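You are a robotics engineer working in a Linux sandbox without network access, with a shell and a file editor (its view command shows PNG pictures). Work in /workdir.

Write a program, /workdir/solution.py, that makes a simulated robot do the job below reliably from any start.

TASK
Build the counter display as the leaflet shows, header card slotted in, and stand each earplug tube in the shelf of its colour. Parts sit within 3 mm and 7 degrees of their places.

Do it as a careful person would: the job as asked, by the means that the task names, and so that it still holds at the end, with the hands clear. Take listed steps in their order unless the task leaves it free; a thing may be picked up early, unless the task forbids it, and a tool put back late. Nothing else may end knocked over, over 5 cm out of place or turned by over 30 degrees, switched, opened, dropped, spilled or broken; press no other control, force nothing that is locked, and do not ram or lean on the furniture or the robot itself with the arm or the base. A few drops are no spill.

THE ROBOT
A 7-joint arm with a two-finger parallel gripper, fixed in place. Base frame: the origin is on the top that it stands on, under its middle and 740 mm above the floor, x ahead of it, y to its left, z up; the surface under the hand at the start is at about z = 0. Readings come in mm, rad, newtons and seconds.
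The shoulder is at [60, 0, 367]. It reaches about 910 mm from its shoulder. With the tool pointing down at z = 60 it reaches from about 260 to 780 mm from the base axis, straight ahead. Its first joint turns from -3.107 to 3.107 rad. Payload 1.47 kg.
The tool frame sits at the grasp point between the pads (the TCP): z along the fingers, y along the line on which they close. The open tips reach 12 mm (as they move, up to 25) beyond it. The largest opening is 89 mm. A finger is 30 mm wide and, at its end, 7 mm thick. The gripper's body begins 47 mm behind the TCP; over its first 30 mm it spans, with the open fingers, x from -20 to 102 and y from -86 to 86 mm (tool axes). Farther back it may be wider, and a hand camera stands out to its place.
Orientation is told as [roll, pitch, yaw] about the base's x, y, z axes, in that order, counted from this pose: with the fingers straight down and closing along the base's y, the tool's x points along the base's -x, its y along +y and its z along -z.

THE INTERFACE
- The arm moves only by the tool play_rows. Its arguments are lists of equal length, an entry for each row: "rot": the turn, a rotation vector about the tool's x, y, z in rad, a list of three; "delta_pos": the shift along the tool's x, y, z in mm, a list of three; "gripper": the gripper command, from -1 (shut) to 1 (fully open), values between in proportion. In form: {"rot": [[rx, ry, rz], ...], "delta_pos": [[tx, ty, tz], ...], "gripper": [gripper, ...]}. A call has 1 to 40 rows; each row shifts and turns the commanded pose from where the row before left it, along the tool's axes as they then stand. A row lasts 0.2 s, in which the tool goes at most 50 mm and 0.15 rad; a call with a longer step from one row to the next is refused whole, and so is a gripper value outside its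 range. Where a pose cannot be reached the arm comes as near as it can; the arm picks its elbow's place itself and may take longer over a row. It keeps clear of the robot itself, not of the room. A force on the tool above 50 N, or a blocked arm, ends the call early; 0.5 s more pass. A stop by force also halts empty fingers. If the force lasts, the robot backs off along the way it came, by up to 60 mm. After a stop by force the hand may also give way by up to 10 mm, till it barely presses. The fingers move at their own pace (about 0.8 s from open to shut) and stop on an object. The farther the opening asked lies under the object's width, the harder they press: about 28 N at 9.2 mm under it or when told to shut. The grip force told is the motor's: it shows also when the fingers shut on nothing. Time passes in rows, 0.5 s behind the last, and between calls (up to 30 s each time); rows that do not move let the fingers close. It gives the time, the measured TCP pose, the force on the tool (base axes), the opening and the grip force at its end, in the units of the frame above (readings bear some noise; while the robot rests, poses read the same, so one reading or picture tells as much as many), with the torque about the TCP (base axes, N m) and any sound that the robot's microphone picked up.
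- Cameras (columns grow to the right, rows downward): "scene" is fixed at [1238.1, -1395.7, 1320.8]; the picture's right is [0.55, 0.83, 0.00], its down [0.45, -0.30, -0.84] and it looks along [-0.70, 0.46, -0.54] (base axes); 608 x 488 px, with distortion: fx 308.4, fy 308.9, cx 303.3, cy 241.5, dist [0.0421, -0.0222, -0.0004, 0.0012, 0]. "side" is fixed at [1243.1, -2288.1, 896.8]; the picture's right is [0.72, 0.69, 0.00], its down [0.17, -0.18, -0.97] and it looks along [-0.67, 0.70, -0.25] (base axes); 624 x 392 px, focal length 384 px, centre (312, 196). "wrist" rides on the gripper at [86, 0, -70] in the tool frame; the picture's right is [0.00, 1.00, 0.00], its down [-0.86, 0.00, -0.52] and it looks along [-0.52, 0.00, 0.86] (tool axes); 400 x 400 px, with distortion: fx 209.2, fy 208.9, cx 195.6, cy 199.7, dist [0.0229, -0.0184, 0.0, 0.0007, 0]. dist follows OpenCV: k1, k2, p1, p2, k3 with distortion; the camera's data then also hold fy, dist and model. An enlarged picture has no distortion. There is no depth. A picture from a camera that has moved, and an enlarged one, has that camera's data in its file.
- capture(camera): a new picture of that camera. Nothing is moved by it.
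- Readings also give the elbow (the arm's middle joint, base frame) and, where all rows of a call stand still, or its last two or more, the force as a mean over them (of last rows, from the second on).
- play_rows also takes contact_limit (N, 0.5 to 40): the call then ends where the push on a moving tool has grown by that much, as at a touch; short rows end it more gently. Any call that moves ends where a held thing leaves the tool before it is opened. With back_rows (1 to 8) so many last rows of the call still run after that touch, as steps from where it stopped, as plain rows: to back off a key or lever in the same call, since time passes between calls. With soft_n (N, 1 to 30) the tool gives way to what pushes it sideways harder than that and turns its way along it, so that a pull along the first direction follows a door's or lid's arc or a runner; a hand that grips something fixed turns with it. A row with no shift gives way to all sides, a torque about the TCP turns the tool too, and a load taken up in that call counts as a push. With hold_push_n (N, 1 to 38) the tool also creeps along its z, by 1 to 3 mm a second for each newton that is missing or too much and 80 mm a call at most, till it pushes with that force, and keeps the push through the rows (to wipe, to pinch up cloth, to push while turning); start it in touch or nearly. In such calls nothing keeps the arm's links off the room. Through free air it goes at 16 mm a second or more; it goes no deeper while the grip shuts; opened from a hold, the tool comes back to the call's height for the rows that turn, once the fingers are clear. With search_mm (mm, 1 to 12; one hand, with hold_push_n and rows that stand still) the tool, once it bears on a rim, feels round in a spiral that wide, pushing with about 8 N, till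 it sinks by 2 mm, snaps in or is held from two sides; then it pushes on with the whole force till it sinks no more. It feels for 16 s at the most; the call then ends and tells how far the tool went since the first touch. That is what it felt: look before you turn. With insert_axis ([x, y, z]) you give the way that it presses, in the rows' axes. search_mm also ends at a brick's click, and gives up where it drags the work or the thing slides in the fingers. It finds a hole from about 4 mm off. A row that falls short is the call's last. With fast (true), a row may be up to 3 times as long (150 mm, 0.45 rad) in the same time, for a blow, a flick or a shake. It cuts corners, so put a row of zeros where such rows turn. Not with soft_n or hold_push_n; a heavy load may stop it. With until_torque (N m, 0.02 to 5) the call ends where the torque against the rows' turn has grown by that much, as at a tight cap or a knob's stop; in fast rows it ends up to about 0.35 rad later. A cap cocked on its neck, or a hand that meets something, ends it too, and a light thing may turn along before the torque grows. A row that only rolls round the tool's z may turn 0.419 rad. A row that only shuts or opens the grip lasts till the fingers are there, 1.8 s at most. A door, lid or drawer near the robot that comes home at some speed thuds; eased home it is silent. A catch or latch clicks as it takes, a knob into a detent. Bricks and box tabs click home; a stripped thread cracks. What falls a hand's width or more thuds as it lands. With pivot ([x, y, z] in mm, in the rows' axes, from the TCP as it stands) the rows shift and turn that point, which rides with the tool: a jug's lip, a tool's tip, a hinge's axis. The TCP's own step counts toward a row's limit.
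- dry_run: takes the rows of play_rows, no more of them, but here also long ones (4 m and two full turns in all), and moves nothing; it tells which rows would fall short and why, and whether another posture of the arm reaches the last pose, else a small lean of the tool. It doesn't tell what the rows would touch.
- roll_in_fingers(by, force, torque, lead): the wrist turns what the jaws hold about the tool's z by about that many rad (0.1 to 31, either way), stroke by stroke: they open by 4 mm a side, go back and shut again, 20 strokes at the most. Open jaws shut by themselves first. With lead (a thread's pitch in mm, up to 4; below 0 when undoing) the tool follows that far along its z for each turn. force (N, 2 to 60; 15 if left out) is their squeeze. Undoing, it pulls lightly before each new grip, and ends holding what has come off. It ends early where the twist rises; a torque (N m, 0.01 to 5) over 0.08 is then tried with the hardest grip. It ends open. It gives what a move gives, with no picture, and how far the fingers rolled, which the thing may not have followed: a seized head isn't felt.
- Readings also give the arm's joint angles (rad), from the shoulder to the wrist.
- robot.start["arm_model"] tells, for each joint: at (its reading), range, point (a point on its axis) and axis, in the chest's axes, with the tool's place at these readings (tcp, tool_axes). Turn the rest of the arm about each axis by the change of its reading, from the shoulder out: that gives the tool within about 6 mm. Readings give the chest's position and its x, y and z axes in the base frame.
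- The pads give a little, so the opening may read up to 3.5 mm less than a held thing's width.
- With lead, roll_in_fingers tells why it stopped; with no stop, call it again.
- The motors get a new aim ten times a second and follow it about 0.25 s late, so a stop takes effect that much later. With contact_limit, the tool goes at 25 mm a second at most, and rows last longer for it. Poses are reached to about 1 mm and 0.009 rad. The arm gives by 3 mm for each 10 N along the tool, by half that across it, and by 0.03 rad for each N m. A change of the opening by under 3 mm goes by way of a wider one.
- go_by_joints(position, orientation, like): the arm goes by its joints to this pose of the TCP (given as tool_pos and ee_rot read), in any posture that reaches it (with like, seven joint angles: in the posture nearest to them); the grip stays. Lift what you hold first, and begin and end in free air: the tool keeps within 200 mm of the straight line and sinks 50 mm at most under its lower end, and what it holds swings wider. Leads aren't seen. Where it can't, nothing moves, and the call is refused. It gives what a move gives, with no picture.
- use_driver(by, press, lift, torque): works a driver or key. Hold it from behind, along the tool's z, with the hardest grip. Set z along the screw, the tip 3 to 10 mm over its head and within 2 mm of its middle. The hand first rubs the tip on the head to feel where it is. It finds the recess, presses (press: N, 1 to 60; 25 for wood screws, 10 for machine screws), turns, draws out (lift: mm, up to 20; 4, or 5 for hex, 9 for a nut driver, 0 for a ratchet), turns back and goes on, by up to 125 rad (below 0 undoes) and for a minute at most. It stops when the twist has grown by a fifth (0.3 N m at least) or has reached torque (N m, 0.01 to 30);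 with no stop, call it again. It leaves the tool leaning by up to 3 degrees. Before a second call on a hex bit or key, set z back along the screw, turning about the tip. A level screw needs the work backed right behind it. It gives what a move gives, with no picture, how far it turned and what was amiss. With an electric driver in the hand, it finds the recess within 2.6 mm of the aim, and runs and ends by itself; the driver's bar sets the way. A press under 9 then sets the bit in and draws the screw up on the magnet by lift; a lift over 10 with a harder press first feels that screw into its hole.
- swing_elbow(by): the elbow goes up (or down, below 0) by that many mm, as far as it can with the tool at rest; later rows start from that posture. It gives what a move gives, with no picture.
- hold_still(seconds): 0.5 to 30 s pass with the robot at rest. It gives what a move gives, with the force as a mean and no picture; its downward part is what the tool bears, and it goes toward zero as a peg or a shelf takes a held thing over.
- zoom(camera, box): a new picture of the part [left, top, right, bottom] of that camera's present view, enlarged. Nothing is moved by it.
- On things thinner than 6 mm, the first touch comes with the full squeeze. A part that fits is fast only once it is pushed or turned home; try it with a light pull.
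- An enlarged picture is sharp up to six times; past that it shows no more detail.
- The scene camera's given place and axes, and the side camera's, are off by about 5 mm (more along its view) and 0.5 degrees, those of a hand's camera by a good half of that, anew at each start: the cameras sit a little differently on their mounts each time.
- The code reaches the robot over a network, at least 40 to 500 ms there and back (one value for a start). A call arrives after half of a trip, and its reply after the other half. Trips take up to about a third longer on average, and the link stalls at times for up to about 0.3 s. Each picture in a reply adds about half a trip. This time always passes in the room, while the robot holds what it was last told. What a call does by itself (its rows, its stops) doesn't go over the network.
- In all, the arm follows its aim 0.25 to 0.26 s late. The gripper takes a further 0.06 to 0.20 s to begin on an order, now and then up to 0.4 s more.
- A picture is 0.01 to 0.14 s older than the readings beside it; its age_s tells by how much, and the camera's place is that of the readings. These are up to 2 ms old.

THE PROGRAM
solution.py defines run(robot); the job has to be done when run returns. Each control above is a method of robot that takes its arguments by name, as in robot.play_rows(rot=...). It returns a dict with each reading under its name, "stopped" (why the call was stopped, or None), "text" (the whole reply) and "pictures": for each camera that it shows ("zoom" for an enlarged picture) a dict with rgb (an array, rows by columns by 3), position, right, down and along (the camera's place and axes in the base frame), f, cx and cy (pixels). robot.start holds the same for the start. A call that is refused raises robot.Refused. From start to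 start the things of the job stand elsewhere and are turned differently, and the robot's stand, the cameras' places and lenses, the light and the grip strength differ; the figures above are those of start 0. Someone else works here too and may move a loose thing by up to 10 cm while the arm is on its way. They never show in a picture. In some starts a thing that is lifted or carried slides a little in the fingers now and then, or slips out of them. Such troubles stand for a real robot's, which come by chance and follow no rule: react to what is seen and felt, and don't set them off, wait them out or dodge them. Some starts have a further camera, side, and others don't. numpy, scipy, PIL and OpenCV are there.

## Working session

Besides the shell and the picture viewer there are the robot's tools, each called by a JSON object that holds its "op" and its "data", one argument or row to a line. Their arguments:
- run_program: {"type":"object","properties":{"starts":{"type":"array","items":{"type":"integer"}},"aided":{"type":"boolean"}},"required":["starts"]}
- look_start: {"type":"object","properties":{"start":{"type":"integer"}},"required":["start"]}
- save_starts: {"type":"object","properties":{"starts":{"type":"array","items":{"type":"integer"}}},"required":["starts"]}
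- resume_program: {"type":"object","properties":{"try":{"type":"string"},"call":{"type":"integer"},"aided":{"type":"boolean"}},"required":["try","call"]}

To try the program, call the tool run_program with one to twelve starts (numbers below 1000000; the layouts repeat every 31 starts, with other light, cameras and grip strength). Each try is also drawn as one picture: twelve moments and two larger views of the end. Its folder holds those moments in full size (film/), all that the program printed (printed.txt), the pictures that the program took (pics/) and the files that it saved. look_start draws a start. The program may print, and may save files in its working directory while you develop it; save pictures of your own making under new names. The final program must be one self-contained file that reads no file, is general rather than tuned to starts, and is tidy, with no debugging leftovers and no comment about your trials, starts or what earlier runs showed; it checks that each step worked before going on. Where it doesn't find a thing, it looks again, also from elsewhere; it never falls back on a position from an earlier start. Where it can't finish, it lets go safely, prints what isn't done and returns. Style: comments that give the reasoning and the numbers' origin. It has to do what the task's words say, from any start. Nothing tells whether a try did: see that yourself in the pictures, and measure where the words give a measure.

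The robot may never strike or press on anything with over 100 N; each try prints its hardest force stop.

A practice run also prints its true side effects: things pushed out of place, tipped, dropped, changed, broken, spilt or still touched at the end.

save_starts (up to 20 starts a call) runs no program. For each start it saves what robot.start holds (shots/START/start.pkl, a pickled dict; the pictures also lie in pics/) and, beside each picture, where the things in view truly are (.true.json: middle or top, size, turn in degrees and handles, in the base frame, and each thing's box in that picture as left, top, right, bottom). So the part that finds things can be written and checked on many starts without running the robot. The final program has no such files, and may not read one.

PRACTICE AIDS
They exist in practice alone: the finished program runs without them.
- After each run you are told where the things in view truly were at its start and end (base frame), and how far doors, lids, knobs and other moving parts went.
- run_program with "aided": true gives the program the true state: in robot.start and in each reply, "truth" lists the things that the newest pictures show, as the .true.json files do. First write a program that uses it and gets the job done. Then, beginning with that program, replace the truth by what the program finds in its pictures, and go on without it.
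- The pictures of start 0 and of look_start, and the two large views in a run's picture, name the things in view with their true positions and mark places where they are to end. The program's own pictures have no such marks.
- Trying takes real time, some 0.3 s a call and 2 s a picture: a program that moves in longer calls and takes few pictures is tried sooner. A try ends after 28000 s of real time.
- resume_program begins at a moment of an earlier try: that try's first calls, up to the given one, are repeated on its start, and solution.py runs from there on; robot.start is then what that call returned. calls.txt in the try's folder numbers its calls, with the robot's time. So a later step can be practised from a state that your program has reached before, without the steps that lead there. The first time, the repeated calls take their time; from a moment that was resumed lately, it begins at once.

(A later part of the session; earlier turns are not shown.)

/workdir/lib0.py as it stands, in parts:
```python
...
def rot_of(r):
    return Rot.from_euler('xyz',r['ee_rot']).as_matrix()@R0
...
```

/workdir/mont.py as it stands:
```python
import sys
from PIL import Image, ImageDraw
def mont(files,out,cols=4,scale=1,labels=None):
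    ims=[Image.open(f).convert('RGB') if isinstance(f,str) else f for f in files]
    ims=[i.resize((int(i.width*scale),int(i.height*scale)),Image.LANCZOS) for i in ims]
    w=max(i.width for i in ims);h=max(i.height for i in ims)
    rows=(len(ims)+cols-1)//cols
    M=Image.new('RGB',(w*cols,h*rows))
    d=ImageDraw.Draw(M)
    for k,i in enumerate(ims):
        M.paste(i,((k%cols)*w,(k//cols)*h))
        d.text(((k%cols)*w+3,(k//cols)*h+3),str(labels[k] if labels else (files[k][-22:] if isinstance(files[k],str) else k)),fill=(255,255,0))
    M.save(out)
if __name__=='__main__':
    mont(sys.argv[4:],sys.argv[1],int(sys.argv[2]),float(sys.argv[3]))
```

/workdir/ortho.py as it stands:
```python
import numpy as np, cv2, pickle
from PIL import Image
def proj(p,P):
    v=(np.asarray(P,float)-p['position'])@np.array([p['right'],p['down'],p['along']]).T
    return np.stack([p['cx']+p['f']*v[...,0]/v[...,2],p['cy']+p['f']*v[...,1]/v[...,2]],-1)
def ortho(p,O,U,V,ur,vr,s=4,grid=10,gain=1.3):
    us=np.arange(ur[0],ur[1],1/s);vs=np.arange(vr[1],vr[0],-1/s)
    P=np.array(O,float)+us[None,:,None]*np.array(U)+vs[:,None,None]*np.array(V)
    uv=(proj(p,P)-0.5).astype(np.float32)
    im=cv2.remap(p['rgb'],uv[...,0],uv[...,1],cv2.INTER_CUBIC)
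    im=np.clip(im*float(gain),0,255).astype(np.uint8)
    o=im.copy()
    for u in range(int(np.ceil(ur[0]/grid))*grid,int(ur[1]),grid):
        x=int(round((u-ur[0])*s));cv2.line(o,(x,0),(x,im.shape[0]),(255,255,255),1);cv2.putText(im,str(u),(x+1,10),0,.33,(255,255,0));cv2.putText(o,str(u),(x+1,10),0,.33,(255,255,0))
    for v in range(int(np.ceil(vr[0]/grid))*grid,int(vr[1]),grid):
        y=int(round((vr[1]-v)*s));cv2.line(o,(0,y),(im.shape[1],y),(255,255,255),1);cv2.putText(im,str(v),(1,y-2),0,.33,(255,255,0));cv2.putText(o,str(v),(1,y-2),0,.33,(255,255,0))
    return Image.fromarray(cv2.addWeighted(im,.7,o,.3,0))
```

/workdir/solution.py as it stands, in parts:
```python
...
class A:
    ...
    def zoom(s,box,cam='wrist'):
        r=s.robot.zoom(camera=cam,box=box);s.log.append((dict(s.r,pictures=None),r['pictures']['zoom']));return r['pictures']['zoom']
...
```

{"op": "run_program", "data": {
  "starts": [3]
}}

```text
start 3: the program ran to its end; ended at 96 s after 76 calls; force stops 0; side effects: none; picture: runs/006_start3/film.png
truly, at the start (base frame, mm): stepped side middle [220.0, 180.0, 76.0], turned 0.0 degrees; stepped side middle [300.0, 180.0, 76.0], turned 0.0 degrees; display shelf middle [854.0, 116.0, 13.0], turned -110.0 degrees; earplug tube middle [435.0, 12.0, 9.0], turned 7.0 degrees; earplug tube middle [269.0, 255.0, 38.0], turned 153.0 degrees; earplug tube middle [180.0, 109.0, 38.0], turned 56.0 degrees; display shelf middle [698.0, 243.0, 19.0], turned -23.0 degrees; earplug tube middle [258.0, 136.0, 38.0], turned 144.0 degrees; earplug tube middle [783.0, 350.0, 9.0], turned 5.0 degrees; earplug tube middle [380.0, 305.0, 38.0], turned -172.0 degrees; display shelf middle [695.0, 140.0, 19.0], turned 0.0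 degrees; earplug tube middle [778.0, 43.0, 38.0], turned -115.0 degrees; earplug tube middle [276.0, 70.0, 38.0], turned 25.0 degrees; earplug tube middle [432.0, 286.0, 38.0], turned 83.0 degrees; header card middle [260.0, 292.0, 51.0], turned 0.0 degrees; towel middle [14.0, 435.0, 20.0], its own corners [[35.0, 338.0, 26.0], [-39.0, 321.0, 3.0], [-36.0, 368.0, 14.0], [128.0, 462.0, 12.0]], 27% lying open
truly, at the end (base frame, mm): stepped side middle [220.0, 180.0, 76.0], turned 0.0 degrees; stepped side middle [300.0, 180.0, 76.0], turned 0.0 degrees; display shelf middle [854.0, 116.0, 13.0], turned -110.0 degrees; earplug tube middle [435.0, 12.0, 9.0], turned 7.0 degrees; earplug tube middle [269.0, 255.0, 38.0], turned 153.0 degrees; earplug tube middle [180.0, 109.0, 38.0], turned 56.0 degrees; display shelf middle [698.0, 243.0, 19.0], turned -23.0 degrees; earplug tube middle [258.0, 136.0, 38.0], turned 144.0 degrees; earplug tube middle [783.0, 350.0, 9.0], turned 5.0 degrees; earplug tube middle [380.0, 305.0, 38.0], turned -172.0 degrees; display shelf middle [695.0, 140.0, 19.0], turned 0.0 degrees; earplug tube middle [778.0, 43.0, 38.0], turned -115.0 degrees; earplug tube middle [276.0, 70.0, 38.0], turned 25.0 degrees; earplug tube middle [432.0, 286.0, 38.0], turned 83.0 degrees; header card middle [260.0, 292.0, 51.0], turned 0.0 degrees; display plinth middle [470.0, 180.0, 19.0], turned 0.0 degrees
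86  0.24] 0.0
jgo [470. 100. 250.] err [-0.2  0.1  0.1] [ 0.     0.002 -0.   ] None F [-0.5, -0.2, 0.4] q [ 0.16 -0.05  0.08  2.34  0.01  0.86  0.23] op 26.2 t 18.7
0.1 step err rms [0.07 0.06 0.05]
[[-0.   0.1 -0.   0.1  0.2  0.2  0.2  0.1]
 [ 0.1  0.2  0.1  0.2  0.2  0.3  0.2  0.2]
 [ 0.1  0.   0.1  0.1  0.1  0.2  0.2  0.2]
 [-0.  -0.  -0.  -0.  -0.  -0.  -0.  -0. ]
 [ 2.   2.   2.   2.   2.   2.   2.   2. ]
 [ 1.6  1.6  1.6  1.6  1.6  1.6  1.6  1.6]]
0.2 step err rms [0.26 0.54 0.33]
[[-0.   0.   0.3  0.2  0.3  0.6  0.   0. ]
 [ 0.2  0.3  0.3  0.3  0.3 -0.6  0.6  0.3]
 [ 0.3  0.2  0.3  0.2  0.  -0.   0.9  0.6]
 [-0.  -0.  -0.  -0.  -0.  -0.  -0.  -0. ]
 [ 2.   2.   2.   2.   2.   2.   2.   2. ]
 [ 1.6  1.6  1.6  1.6  1.6  1.6  1.6  1.6]]
0.35 step err rms [0.67 0.39 0.54]
[[-0.3  0.3  0.5  1.7  0.6  0.5  0.2  0.5]
 [-0.  -0.1 -0.2 -0.3 -0.7  0.2 -0.1 -0.1]
 [-0.6  0.3  0.1  0.3 -0.1 -0.  -0.1 -0.2]
 [-0.  -0.  -0.  -0.  -0.  -0.  -0.  -0. ]
 [ 2.   2.   2.   2.   2.   2.   2.   2. ]
 [ 1.6  1.6  1.6  1.6  1.6  1.6  1.6  1.6]]
0.6 step err rms [0.45 0.73 0.4 ]
[[ 0.9  0.8  0.4  0.7  0.7  0.3  0.4 -0.6]
 [-1.1  0.4  0.6  0.8  0.4  0.6 -0.   0.5]
 [ 0.5  0.  -0.   0.5  0.2 -0.3 -0.1  0.1]
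 [-0.  -0.  -0.  -0.  -0.  -0.  -0.  -0. ]
 [ 2.   2.   2.   2.   2.   2.   2.   2. ]
 [ 1.6  1.6  1.6  1.6  1.6  1.6  1.6  1.6]]
1 step err rms [0.5 0.8 0.6]
[[-0.4  0.5  0.5  0.6  0.3  0.9 -0.   0. ]
 [-0.1 -0.4  0.4  0.7 -0.2  0.9 -0.3  0.6]
 [ 0.1  0.6 -0.1  0.6 -0.5 -0.4  0.   0.1]
 [-0.  -0.  -0.  -0.  -0.  -0.  -0.  -0. ]
 [ 2.   2.   2.   2.   2.   2.   2.   2. ]
 [ 1.6  1.6  1.6  1.6  1.6  1.6  1.6  1.6]]
2 step err rms [0.54 0.66 0.6 ]
[[-0.3  0.3  0.2 -0.1 -0.1  0.6 -0.3 -0.9]
 [ 0.8  0.3 -1.  -0.1 -0.5  0.2 -0.2 -0.1]
 [-0.2  0.8 -0.1  0.1  0.   0.3  1.1  0.9]
 [-0.  -0.  -0.  -0.  -0.  -0.  -0.  -0. ]
 [ 2.   2.   2.   2.   2.   2.   2.   2. ]
 [ 1.6  1.6  1.6  1.6  1.6  1.6  1.6  1.6]]
5 step err rms [0.25 0.52 0.49]
[[-0.8 -0.9 -0.3 -0.1 -0.2 -0.1  0.2  0. ]
 [-0.4 -0.5 -0.2 -0.9 -0.1 -0.3  0.6  0.3]
 [ 0.3  0.3  0.3  0.   0.6  0.1 -0.7 -0.1]
 [-0.  -0.  -0.  -0.  -0.  -0.  -0.  -0. ]
 [ 2.   2.   2.   2.   2.   2.   2.   2. ]
 [ 1.6  1.6  1.6  1.6  1.6  1.6  1.6  1.6]]
15 step err rms [0.71 0.72 0.61]
[[-0.3 -0.3  0.3  0.3 -0.5 -0.6  1.1  0.5]
 [-0.2 -0.3 -0.3 -1.  -1.   0.3  0.8 -0.4]
 [-0.7 -1.3 -1.  -1.3 -0.4  0.1 -0.9 -1. ]
 [-0.  -0.  -0.  -0.  -0.   2.  -0.  -0. ]
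 [ 2.   2.   2.   2.   2.   2.   2.   2. ]
 [ 1.6  1.6  1.6  1.6  1.6  1.6  1.6  1.6]]
```

```bash
cd /workdir; python3 -c "
from ortho import *
from mont import mont
from lib0 import rot_of
L=pickle.load(open('runs/006_start3/log.pkl','rb'))
ims=[]
for k,(r,p) in enumerate(L[:3]):
    R=rot_of(r)
    ims.append(ortho(p,r['tool_pos'],R[:,1] if k<2 else R[:,0],-R[:,2],(-100,110),(-35,185),3,gain=2.5))
mont(ims,'v/m.png',3,1)
"
```

```text
(no output)
```

View /workdir/v/m.png

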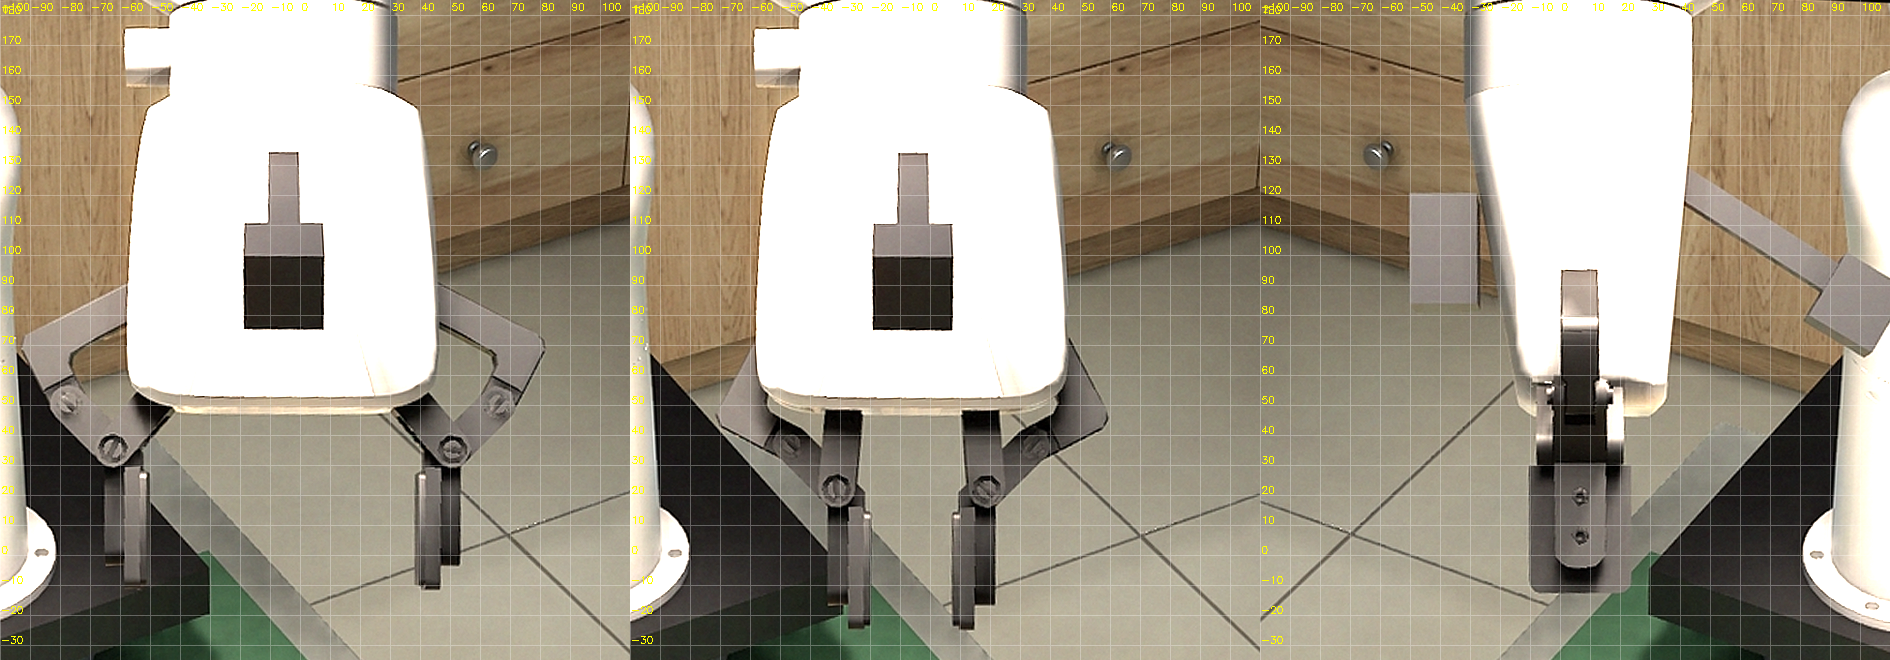

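```bash
mkdir -p /workdir/src; cd /workdir; cat > src/a_head.py <<'E'
"""Builds the counter display and fills it with the earplug tubes."""
import copy
import itertools

import cv2
import numpy as np
from scipy import ndimage
from scipy.optimize import least_squares, minimize
from scipy.spatial.transform import Rotation

# ---------------------------------------------------------------------------
# Geometry helpers.  Lengths are mm, angles rad; a pose is a 4 x 4 matrix.
# ---------------------------------------------------------------------------
EX, EY, EZ = np.eye(3)
TOOL_DOWN = np.diag([-1.0, 1.0, -1.0])  # the tool's axes at roll = pitch = yaw = 0


def turn(vector):
    return Rotation.from_rotvec(vector).as_matrix()


def turn_of(matrix):
    return Rotation.from_matrix(matrix[..., :3, :3]).as_rotvec()


def pose(place=(0, 0, 0), axes=np.eye(3)):
    T = np.eye(4)
    T[:3, :3], T[:3, 3] = axes, place
    return T


def inv(T):
    return pose(-T[:3, :3].T @ T[:3, 3], T[:3, :3].T)


def apply(T, points):
    return np.asarray(points, float) @ T[:3, :3].T + T[:3, 3]


def shifted(T, by):
    return pose(T[:3, 3] + by, T[:3, :3])


def unit(v):
    return v / np.maximum(np.linalg.norm(v, axis=-1, keepdims=True), 1e-9)


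def gap(A, B):
    """Distance and angle between two poses."""
    return np.linalg.norm(A[:3, 3] - B[:3, 3]), np.linalg.norm(turn_of(inv(A) @ B))


def between(A, B, share):
    return pose(A[:3, 3] + share * (B[:3, 3] - A[:3, 3]), A[:3, :3] @ turn(share * turn_of(inv(A) @ B)))


def tool_axes(heading, tilt=0.0, roll=0.0):
    """Fingers down with the camera's side towards `heading`; tilt > 0 raises the camera's side."""
    return turn(EZ * (heading + np.pi)) @ turn(EY * tilt) @ turn(EX * roll) @ TOOL_DOWN


class Failed(Exception):
    """A step did not work; the caller may try it in another way."""


class Dropped(Failed):
    """The held thing has left the fingers."""


E
cat > src/b_arm.py <<'E'
# ---------------------------------------------------------------------------
# The arm
# ---------------------------------------------------------------------------
FULL_OPENING = 89.0


def tip_reach(opening):
    """How far the tips stand beyond the TCP: they swing on 55 mm links, from 12 mm to 25 mm."""
    return np.sqrt(55.0 ** 2 - (opening / 2 - 9.0) ** 2) - 30.0


class Kinematics:
    """The arm's model from robot.start, for many poses at once."""

    def __init__(self, start):
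        model, chest = start["arm_model"], np.array(start["chest position"], float)
        self.zero, self.limits = np.array(model["at"]), np.array(model["range"])
        self.points, self.axes = np.array(model["point"]) + chest, unit(np.array(model["axis"]))
        self.tool = pose(np.array(model["tcp"]) + chest,
                         Rotation.from_matrix(np.array(model["tool_axes"]).T).as_matrix())

    def forward(self, q):
        """Tool poses, and each joint's point and axis, for rows of joint angles."""
        R, t = np.tile(np.eye(3), (len(q), 1, 1)), np.zeros((len(q), 3))
        points, axes = [], []
        for i in range(7):
            points.append(R @ self.points[i] + t)
            axes.append(R @ self.axes[i])
            R = R @ turn(np.outer(q[:, i] - self.zero[i], self.axes[i]))
            t = points[-1] - R @ self.points[i]
        T = np.tile(np.eye(4), (len(q), 1, 1))
        T[:, :3, :3], T[:, :3, 3] = R, t
        return T @ self.tool, np.stack(points, 1), np.stack(axes, 1)

    def inverse(self, T):
        """Joint angles with the elbow up and joint 3 at zero, and whether they reach the poses.

        Joint 7 is left free: it lacks only 10 degrees of a full turn, which the elbow makes up."""
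        T = np.asarray(T)
        wrist = T[:, :3, 3] - 247 * T[:, :3, 2]  # joint 6 lies 247 mm behind the TCP
        bearing = np.arctan2(wrist[:, 1], wrist[:, 0] - self.points[0, 0])
        q = np.tile([0, 0.2, 0, 1.9, 0, 1.0, 0], (len(T), 1))
        q[:, 0] = bearing
        q[:, 6] = bearing - np.arctan2(-T[:, 1, 1], -T[:, 0, 1]) - np.pi / 2 - np.pi
        free = [0, 1, 3, 4, 5, 6]
        for _ in range(30):
            F, points, axes = self.forward(q)
            miss = np.hstack([(T - F)[:, :3, 3] / 300, turn_of(T[:, :3, :3] @ F[:, :3, :3].transpose(0, 2, 1))])
            J = np.concatenate([np.cross(axes, F[:, None, :3, 3] - points) / 300, axes], 2)[:, free]
            step = np.linalg.solve(J @ J.transpose(0, 2, 1) + 2e-4 * np.eye(6), J @ miss[..., None])[..., 0]
            q[:, free] += step * np.minimum(1, 0.5 / (np.abs(step).max(1, keepdims=True) + 1e-9))
            q[:, :6] = np.clip(q[:, :6], self.limits[:6, 0] + 0.02, self.limits[:6, 1] - 0.02)
        q[:, 6] = (q[:, 6] + np.pi) % (2 * np.pi) - np.pi
        return q, np.linalg.norm(miss, axis=1) < 1e-3


class Arm:
    """Moves the tool to poses in the base frame and keeps the newest readings."""

    def __init__(self, robot):
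        self.robot, self.reply = robot, robot.start
        self.kinematics = Kinematics(robot.start)
        self.grip = 1.0
        self.holding = None  # the opening at which a thing is held
        self.aim, self.aim_readings = self.tool, 1

    @property
    def tool(self):
        return pose(self.reply["tool_pos"], Rotation.from_euler("xyz", self.reply["ee_rot"]).as_matrix() @ TOOL_DOWN)

    @property
    def joints(self):
        return np.array(self.reply["joint angles"], float)

    @property
    def opening(self):
        return self.reply["opening"]

    @property
    def force(self):
        return np.array(self.reply["force"], float)

    def play(self, poses, rest=0, **options):
        """Runs one row for each pose, then `rest` rows that stand still; tells why it stopped early."""
        poses = list(poses) or [self.aim]
        poses += poses[-1:] * rest
        for first in range(0, len(poses), 40):
            part = poses[first:first + 40]
            steps = [inv(A) @ B for A, B in zip([self.aim] + part, part)]
            self.reply = self.robot.play_rows(rot=[turn_of(S).tolist() for S in steps],
                                              delta_pos=[S[:3, 3].tolist() for S in steps],
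                                              gripper=[self.grip] * len(steps), **options)
            stopped = self.reply["stopped"]
            far, turned = gap(part[-1], self.tool)
            self.aim = part[-1]
            if stopped or far > 6 or turned > 0.04 or "hold_push_n" in options or "soft_n" in options:
                self.aim, self.aim_readings = self.tool, 1
            if stopped:
                return stopped
        return None

    def steps(self, waypoints, step=40.0):
        """Rows along straight lines, within the 50 mm and 0.15 rad that a row may take."""
        rows, here = [], self.aim
        for there in waypoints:
            far, turned = gap(here, there)
            count = max(1, int(np.ceil(max(far / step, turned / 0.13))))
            rows += [between(here, there, (i + 1) / count) for i in range(count)]
            here = there
        return rows

    def move(self, *waypoints, step=40.0, rest=0, **options):
        return self.play(self.steps(waypoints, step), rest, **options)

    def settle(self, target):
        """Brings the tool, in free air, accurately to the target.

        Rows count from the commanded pose, which is not told.  Each move lands some 0.5 mm
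        beside it, so the mean of the readings since the last stop is the best guess of it."""
        for _ in range(4):
            self.move(target, step=20, rest=3)
            self.aim_readings += 1
            self.aim = pose(between(self.aim, self.tool, 1 / min(self.aim_readings, 4))[:3, 3], self.tool[:3, :3])
            far, turned = gap(self.tool, target)
            if far < 0.9 and turned < 0.0035:
                return

    def open_to(self, opening):
        self.grip = float(np.clip(2 * opening / FULL_OPENING - 1, -1, 1))
        self.play([self.aim], rest=2)


E
cat > src/t1.py <<'E'
import pickle
LOG=[]
def truth(r,name): return [t for t in r['truth'] if t['name']==name]
def run(robot):
    a=Arm(robot);pi=np.pi
    h=truth(robot.start,'header card')[0];yaw=np.radians(h['yaw'])
    B=pose([0,0,0],turn(EZ*yaw));B[:3,3]=np.r_[h['centre'][:2],0]-B[:3,:3]@[-210,112,0]
    def G(p,hd,tilt=0): return B@pose(p,tool_axes(hd,tilt))
    def rep(tag):
        T=inv(B)@a.tool
        print(tag,T[:3,3].round(1),a.reply['stopped'],'F',a.force,'M',a.reply['moment'],'op',a.opening,a.reply['finger_force'],'q',a.joints.round(1),a.reply['t'],a.reply.get('sound',''))
    def pic(tag,box=None):
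        r=robot.zoom(camera='wrist',box=box) if box else robot.capture(camera='wrist')
        LOG.append((tag,dict(a.reply,pictures=None),list(r['pictures'].values())[0],r.get('truth')))
        return r
    def travel(T):
        q,ok=a.kinematics.inverse([a.aim,T]);q0=q[0].copy()
        q0[6]+=2*pi*np.round((a.joints[6]-q0[6])/2/pi)
        F=a.kinematics.forward(np.linspace(q0,q[1],8))[0]
        a.move(*F[1:-1],T);rep('travel')
    def fetch(p,hd,w,to,hd2,up=200):
        a.grip=2*w/89-1
        travel(G([p[0],p[1],up],hd));a.settle(G(np.add(p,[0,0,50]),hd));pic('pre')
        a.move(G(p,hd),step=15,rest=1);a.open_to(0);rep('grip')
        a.move(G(np.add(p,[0,0,20]),hd),step=5);rep('lift')
        a.move(G([p[0],p[1],up],hd),rest=2);pic('hand');pic('handz',[70,0,330,260])
        travel(G([to[0],to[1],up],hd2));a.settle(G(np.add(to,[0,0,36]),hd2));rep('hover');r=pic('hover')
        a.move(G(np.add(to,[0,0,-8]),hd2),step=4,contact_limit=6);rep('down')
        print(a.reply['text'][-200:] if a.reply['stopped'] else '')
        a.play([],rest=2);rep('still')
        a.open_to(w);rep('open')
        a.move(G([to[0],to[1],up],hd2),rest=2);r=pic('after')
        print([(t['name'][-5:],apply(inv(B),t['centre']).round().tolist(),t['yaw'],t['tilt']) for t in r['truth'] if np.abs(apply(inv(B),t['centre'])[:2]).max()<90])
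    a.move(shifted(a.aim,[0,0,380-a.aim[2,3]]))
    fetch([-170,17,92],-pi/2,18,[75,17,96],-pi/2,230)
    fetch([-250,17,92],-pi/2,18,[-75,17,96],-pi/2,230)
    fetch([225,30,38],pi,48,[0,-46,66],pi)
    fetch([225,100,38],pi,48,[0,-8,91],pi,220)
    fetch([225,-40,38],pi,48,[0,30,116],pi,220)
    fetch([-210,112,91],0,18,[0,57,173],0,260)
    fetch([269,-160,50],0,30,[40,-46,92],0,230)
    travel(G([0,-150,200],-pi/2,-0.2));a.play([],rest=3);pic('end');pic('endz',[80,40,320,280])
    pickle.dump(LOG,open('log.pkl','wb'))
E
cat src/a_head.py src/b_arm.py src/t1.py > solution.py
python3 -c "
import pickle,time
exec(open('solution.py').read())
k=Kinematics(pickle.load(open('shots/23/start.pkl','rb')))
t=time.time()
Ts=[pose([r,0,50],tool_axes(h,tl)) for r in (200,260,300,500,760,780,800,850) for h in (0,1.5,3.1) for tl in (0,.6)]
q,ok=k.inverse(Ts);print(ok.reshape(8,6)*1,time.time()-t);print(q[18:24].round(2))
"
```

```text
[[0 0 0 1 0 1]
 [1 0 1 1 1 1]
 [1 1 1 1 1 1]
 [1 1 1 1 1 1]
 [1 1 1 1 1 0]
 [1 1 1 0 1 0]
 [0 1 0 0 0 0]
 [0 1 0 0 0 0]] 0.01236581802368164
[[ 0.    0.5   0.    2.33  0.    0.31  0.  ]
 [ 0.    0.68  0.    2.65  0.   -0.79 -0.  ]
 [ 0.    0.5   0.    2.33  0.    0.31 -1.5 ]
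 [-0.21  0.59  0.    2.18  0.99  0.73 -2.58]
 [ 0.    0.5   0.    2.34  0.    0.31 -3.1 ]
 [-0.01  0.83  0.    1.68  0.02  1.23 -3.12]]
```

{"op": "run_program", "data": {
  "starts": [23],
  "aided": true
}}

```text
start 23: the program ran to its end; ended at 258 s after 168 calls; force stops 0; side effects: none; picture: runs/007_start23/film.png
truly, at the start (base frame, mm): stepped side middle [170.0, 280.0, 76.0], turned 0.0 degrees; stepped side middle [250.0, 280.0, 76.0], turned 0.0 degrees; display shelf middle [645.0, 310.0, 19.0], turned 0.0 degrees; earplug tube middle [787.0, 176.0, 27.0], turned -121.0 degrees; earplug tube middle [105.0, 354.0, 38.0], turned 112.0 degrees; earplug tube middle [295.0, 349.0, 38.0], turned 106.0 degrees; display shelf middle [645.0, 380.0, 19.0], turned 0.0 degrees; earplug tube middle [184.0, 170.0, 38.0], turned 0.0 degrees; earplug tube middle [689.0, 120.0, 27.0], turned 82.0 degrees; earplug tube middle [719.0, 170.0, 38.0], turned 153.0 degrees; display shelf middle [645.0, 240.0, 19.0], turned 0.0 degrees; earplug tube middle [345.0, 131.0, 27.0], turned 78.0 degrees; earplug tube middle [289.0, 269.0, 38.0], turned 101.0 degrees; earplug tube middle [770.0, 85.0, 27.0], turned 76.0 degrees; header card middle [210.0, 392.0, 51.0], turned 0.0 degrees; display plinth middle [420.0, 280.0, 19.0], turned 0.0 degrees
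truly, at the end (base frame, mm): stepped side middle [345.0, 281.0, 81.0], turned 0.0 degrees; stepped side middle [495.0, 281.0, 81.0], turned 0.0 degrees; display shelf middle [421.0, 235.0, 47.0], turned 0.0 degrees; earplug tube middle [787.0, 176.0, 27.0], turned -121.0 degrees; earplug tube middle [105.0, 354.0, 38.0], turned 112.0 degrees; earplug tube middle [295.0, 349.0, 38.0], turned 106.0 degrees; display shelf middle [420.0, 273.0, 72.0], turned 0.0 degrees; earplug tube middle [184.0, 170.0, 38.0], turned 0.0 degrees; earplug tube middle [461.0, 235.0, 70.0], turned 79.0 degrees; earplug tube middle [719.0, 170.0, 38.0], turned 153.0 degrees; display shelf middle [420.0, 311.0, 97.0], turned 0.0 degrees; earplug tube middle [345.0, 131.0, 27.0], turned 78.0 degrees; earplug tube middle [289.0, 269.0, 38.0], turned 101.0 degrees; earplug tube middle [770.0, 85.0, 27.0], turned 76.0 degrees; header card middle [420.0, 338.0, 134.0], turned 0.0 degrees; display plinth middle [420.0, 280.0, 19.0], turned 0.0 degrees
 row 12: the force on the tool changed by as much as was asked; the commanded pose now lies on the row's line, as far along as the tool got
still [ -1.   56.6 174.9] None F [0.4 0.  0.3] M [-0.01, 0.0, 0.02] op 2.7 24.7 q [ 0.3  0.3  0.5  2.1 -0.2  0.7  0.9] 214.9 
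open [ -1.   56.6 174.8] None F [-0.2 -0.6 -0.5] M [-0.02, -0.02, -0.03] op 18.0 0.1 q [ 0.3  0.3  0.5  2.1 -0.2  0.7  0.9] 216.5 
[(' side', [-75.0, 0.0, 81.0], 0.0, 0), (' side', [75.0, 0.0, 81.0], 0.0, 0), ('shelf', [0.0, -46.0, 47.0], 0.0, 0), ('shelf', [0.0, -8.0, 72.0], 0.0, 0), ('shelf', [0.0, 30.0, 97.0], 0.0, 0), (' card', [0.0, 57.0, 134.0], 0.0, 0), ('linth', [0.0, 0.0, 19.0], 0.0, 0)]
travel [ 269.5 -159.6  232. ] None F [ 0.4  0.6 -0.1] M [-0.02, 0.0, -0.01] op 30.1 0.1 q [-0.   0.7  0.3  1.4 -0.2  1.1  0.3] 221.8 
grip [ 269.2 -159.5   50.7] None F [0.  0.4 0.7] M [0.0, 0.01, 0.0] op 17.6 27.2 q [-0.   1.   0.3  1.4 -0.3  0.8  0.4] 232.3 
lift [ 268.9 -159.1   70.3] None F [-0.1 -0.4  0. ] M [0.01, 0.01, 0.02] op 17.6 28.0 q [-0.   0.9  0.3  1.4 -0.3  0.8  0.4] 233.7 
travel [ 40.6 -45.1 230.3] None F [ 0.3  0.  -0.1] M [-0.03, 0.02, -0.02] op 17.6 28.1 q [ 0.1  0.1  0.5  2.2 -0.1  0.8  0.6] 238.1 
hover [ 40.  -46.4 128.3] None F [-0.4 -0.2 -0.5] M [-0.01, -0.01, -0.03] op 17.6 28.2 q [ 0.1  0.4  0.4  2.3 -0.3  0.6  0.7] 244.8 
down [ 41.3 -45.9  96.4] stopped in row 11: the force on the tool changed by as much as was asked; the commanded pose now lies on the row's line, as far along as the tool got F [-0.7 -0.2  0. ] M [0.02, 0.0, 0.02] op 17.6 28.0 q [ 0.1  0.4  0.4  2.3 -0.3  0.5  0.8] 248.0 
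[1.0, 0.0, 0.0], [0.0, 1.0, 0.0], [0.0, 0.0, 1.0]]
stopped in row 11: the force on the tool changed by as much as was asked; the commanded pose now lies on the row's line, as far along as the tool got
still [ 41.3 -45.9  96.4] None F [0.1 0.6 0.3] M [0.02, -0.01, 0.0] op 17.6 27.8 q [ 0.1  0.4  0.4  2.3 -0.3  0.5  0.8] 249.2 
open [ 41.3 -46.3  96.4] None F [ 0.1 -1.4  0.5] M [-0.03, 0.01, -0.02] op 29.3 0.0 q [ 0.1  0.4  0.4  2.3 -0.3  0.5  0.8] 250.7 
[(' side', [-75.0, 1.0, 81.0], 0.0, 0), (' side', [75.0, 1.0, 81.0], 0.0, 0), ('shelf', [1.0, -45.0, 47.0], 0.0, 0), ('shelf', [0.0, -7.0, 72.0], 0.0, 0), (' tube', [41.0, -45.0, 70.0], 79.0, 0), ('shelf', [0.0, 31.0, 97.0], 0.0, 0), (' card', [0.0, 58.0, 134.0], 0.0, 0), ('linth', [0.0, 0.0, 19.0], 0.0, 0)]
travel [  -0.8 -150.7  199.7] None F [ 0.1 -1.  -1.3] M [0.0, -0.02, -0.02] op 29.6 0.0 q [-0.1 -0.1  0.4  2.6  0.4  0.6  1.5] 256.4
```

```bash
cd /workdir; grep -E '^(grip|down|hover)' runs/007_start23/printed.txt | sed 's/: the force.*tool got//' | cut -c1-150; python3 -c "
import pickle
from PIL import Image
from mont import mont
L=pickle.load(open('runs/007_start23/log.pkl','rb'))
ix=[2,3,12,13,27,28,32,33,34,35,36,30]
mont([Image.fromarray(L[i][2]['rgb']) for i in ix],'v/m.png',4,1,[L[i][0] for i in ix])
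"
```

```text
grip [-170.7   17.8   90.9] None F [ 0.5  0.5 -0.3] M [-0.01, -0.07, 0.02] op 4.7 26.1 q [ 1.   0.2 -0.   2.7 -0.   0.3  2.6] 21.0 
hover [ 75.1  16.5 131.3] None F [0.1 0.2 0.3] M [0.01, -0.01, -0.02] op 4.7 26.5 q [ 0.8  0.5 -0.2  2.   0.2  0.7  2.1] 33.1 
down [74.6 16.8 95.6] stopped in row 11 F [ 0.7  0.8 -0.1] M [0.04, -0.01, 0.01] op 4.7 26.3 q [ 0.8  0.6 -0.2  2.   0.2  0.6  2.1] 36.2 
grip [-249.1   16.1   91.1] None F [0.1 0.2 0. ] M [0.01, 0.02, 0.0] op 4.8 26.2 q [ 1.1  0.1  0.1  2.8 -0.   0.2  2.8] 54.6 
hover [-74.6  17.4 131.8] None F [ 0.7  0.6 -0.7] M [-0.02, 0.03, 0.02] op 4.8 26.6 q [ 1.   0.2 -0.2  2.5  0.1  0.5  2.3] 66.9 
down [-73.8  17.8 107.2] stopped in row 8 F [ 0.1 -0.3  1.3] M [0.0, 0.01, 0.0] op 4.8 26.7 q [ 1.   0.3 -0.1  2.5  0.1  0.4  2.3] 69.4 
grip [225.7  30.5  37.9] None F [0.2 0.2 0.5] M [0.03, -0.03, 0.0] op 33.7 27.9 q [ 0.3  1.1  0.3  1.2 -0.3  0.8 -2.5] 94.3 
hover [  0.7 -45.7 100.5] None F [ 0.   0.6 -0.6] M [-0.04, -0.02, -0.01] op 33.7 27.5 q [ 0.2  0.3  0.3  2.4 -0.3  0.4 -2.4] 107.0 
down [  1.7 -45.9  65.9] stopped in row 11 F [ 0.  -1.3  1.3] M [0.05, 0.0, -0.04] op 33.7 27.9 q [ 0.3  0.4  0.3  2.4 -0.3  0.4 -2.3] 110.0 
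grip [224.1  99.9  37.6] None F [0.3 0.2 0.2] M [-0.01, -0.06, -0.02] op 34.2 27.9 q [ 0.4  1.3  0.3  0.9 -0.4  1.  -2.4] 128.0 
hover [ -0.2  -7.3 127.4] None F [-0.6  0.2 -0.1] M [0.0, -0.01, -0.01] op 34.2 28.4 q [ 0.2  0.3  0.4  2.3 -0.3  0.5 -2.3] 141.3 
down [ 0.4 -6.4 90.5] stopped in row 12 F [-0.2 -0.9  0.1] M [0.01, 0.02, -0.05] op 34.2 28.0 q [ 0.2  0.4  0.4  2.3 -0.4  0.5 -2.2] 144.6 
grip [224.5 -39.4  37.8] None F [0.  0.2 1.2] M [0.01, 0.05, 0.02] op 33.8 27.4 q [ 0.1  1.   0.3  1.4 -0.4  0.8 -2.5] 161.9 
hover [ -0.4  29.9 151.8] None F [ 0.5  0.1 -0.4] M [0.01, -0.02, -0.02] op 33.8 27.9 q [ 0.2  0.3  0.5  2.2 -0.3  0.6 -2.2] 174.2 
down [  0.2  30.5 115.6] stopped in row 11 F [0.3 0.3 1.3] M [0.04, 0.02, 0.02] op 33.8 28.1 q [ 0.2  0.4  0.5  2.2 -0.4  0.6 -2.2] 177.3 
grip [-210.7  110.9   92. ] None F [ 0.1  1.4 -0.1] M [0.09, 0.01, 0.02] op 2.7 24.7 q [ 0.6  0.4  0.5  2.4 -0.5  0.4  1.6] 198.5 
hover [  0.5  56.5 209.7] None F [-0.2 -0.5 -0.1] M [-0.03, -0.01, -0.03] op 2.7 24.7 q [ 0.3  0.3  0.5  2.1 -0.2  0.8  0.9] 210.4 
down [ -0.4  56.4 174.8] stopped in row 12 F [0.2 0.2 1.1] M [0.0, -0.03, 0.03] op 2.7 25.1 q [ 0.3  0.3  0.5  2.1 -0.2  0.7  0.9] 213.6 
grip [ 269.2 -159.5   50.7] None F [0.  0.4 0.7] M [0.0, 0.01, 0.0] op 17.6 27.2 q [-0.   1.   0.3  1.4 -0.3  0.8  0.4] 232.3 
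hover [ 40.  -46.4 128.3] None F [-0.4 -0.2 -0.5] M [-0.01, -0.01, -0.03] op 17.6 28.2 q [ 0.1  0.4  0.4  2.3 -0.3  0.6  0.7] 244.8 
down [ 41.3 -45.9  96.4] stopped in row 11 F [-0.7 -0.2  0. ] M [0.02, 0.0, 0.02] op 17.6 28.0 q [ 0.1  0.4  0.4  2.3 -0.3  0.5  0.8] 248.0 
```

View /workdir/v/m.png

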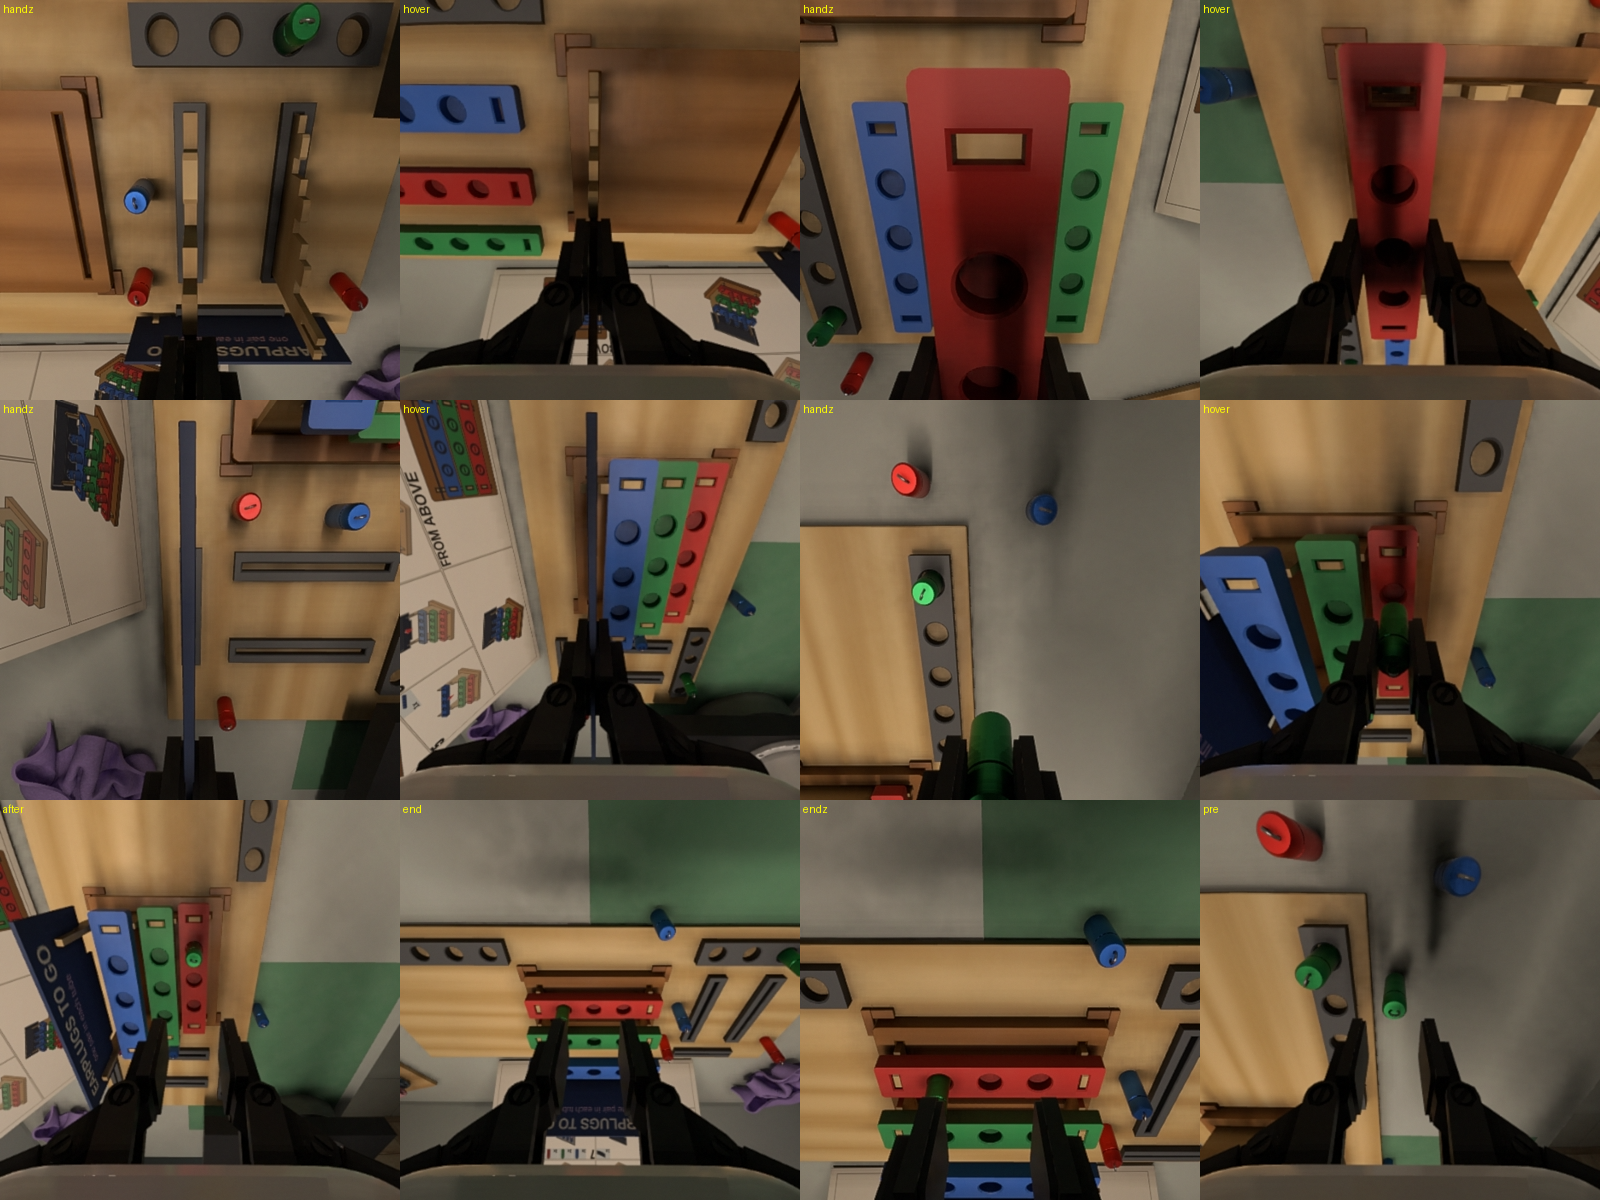

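```bash
cd /workdir; python3 - <<'E'
s=open('src/t1.py').read()
s=s.replace("""    h=truth(robot.start,'header card')[0];yaw=np.radians(h['yaw'])
    B=pose([0,0,0],turn(EZ*yaw));B[:3,3]=np.r_[h['centre'][:2],0]-B[:3,:3]@[-210,112,0]
""","""    hc=truth(robot.start,'header card');h=(hc or truth(robot.start,'display plinth'))[0];yaw=np.radians(h['yaw'])
    B=pose([0,0,0],turn(EZ*yaw));B[:3,3]=np.r_[h['centre'][:2],0]-B[:3,:3]@([-210,112,0] if hc else [0,0,0])
    if abs(yaw+pi/4)<.01:B[:3,3]=[424.26,-28.28,0]
    op=robot.play_rows
    def pr(**k):
        r=op(**k)
        if (r['stopped'] and 'as was asked' not in r['stopped']) or 'sound' in r['text']:print('!!',r['t'],r['stopped'],r['opening'],r['text'][-150:])
        return r
    class W:
        start=robot.start;play_rows=staticmethod(pr)
    a.robot=W
""")
s=s.replace("""        return r
    def travel""","""        if tag in('hand','hover'):
            t=min(r['truth'],key=lambda t:np.linalg.norm(t['centre']-a.tool[:3,3]))
            print('##',tag,t['name'],apply(inv(a.tool),t['centre']).round(),t['yaw'],t['tilt'])
        return r
    def travel""")
s=s.replace(";pic('pre')","").replace("pic('handz',[70,0,330,260])","").replace(";r=pic('after')","").replace("""        print([(t['name'][-5:]""","        #").replace("print(a.reply['text'][-200:] if a.reply['stopped'] else '')","")
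s=s.replace("    fetch([269,-160,50],0,30,[40,-46,92],0,230)\n","").replace("pic('end');","")
open('src/t2.py','w').write(s)
E
cat src/a_head.py src/b_arm.py src/t2.py > solution.py
```

```text
(no output)
```

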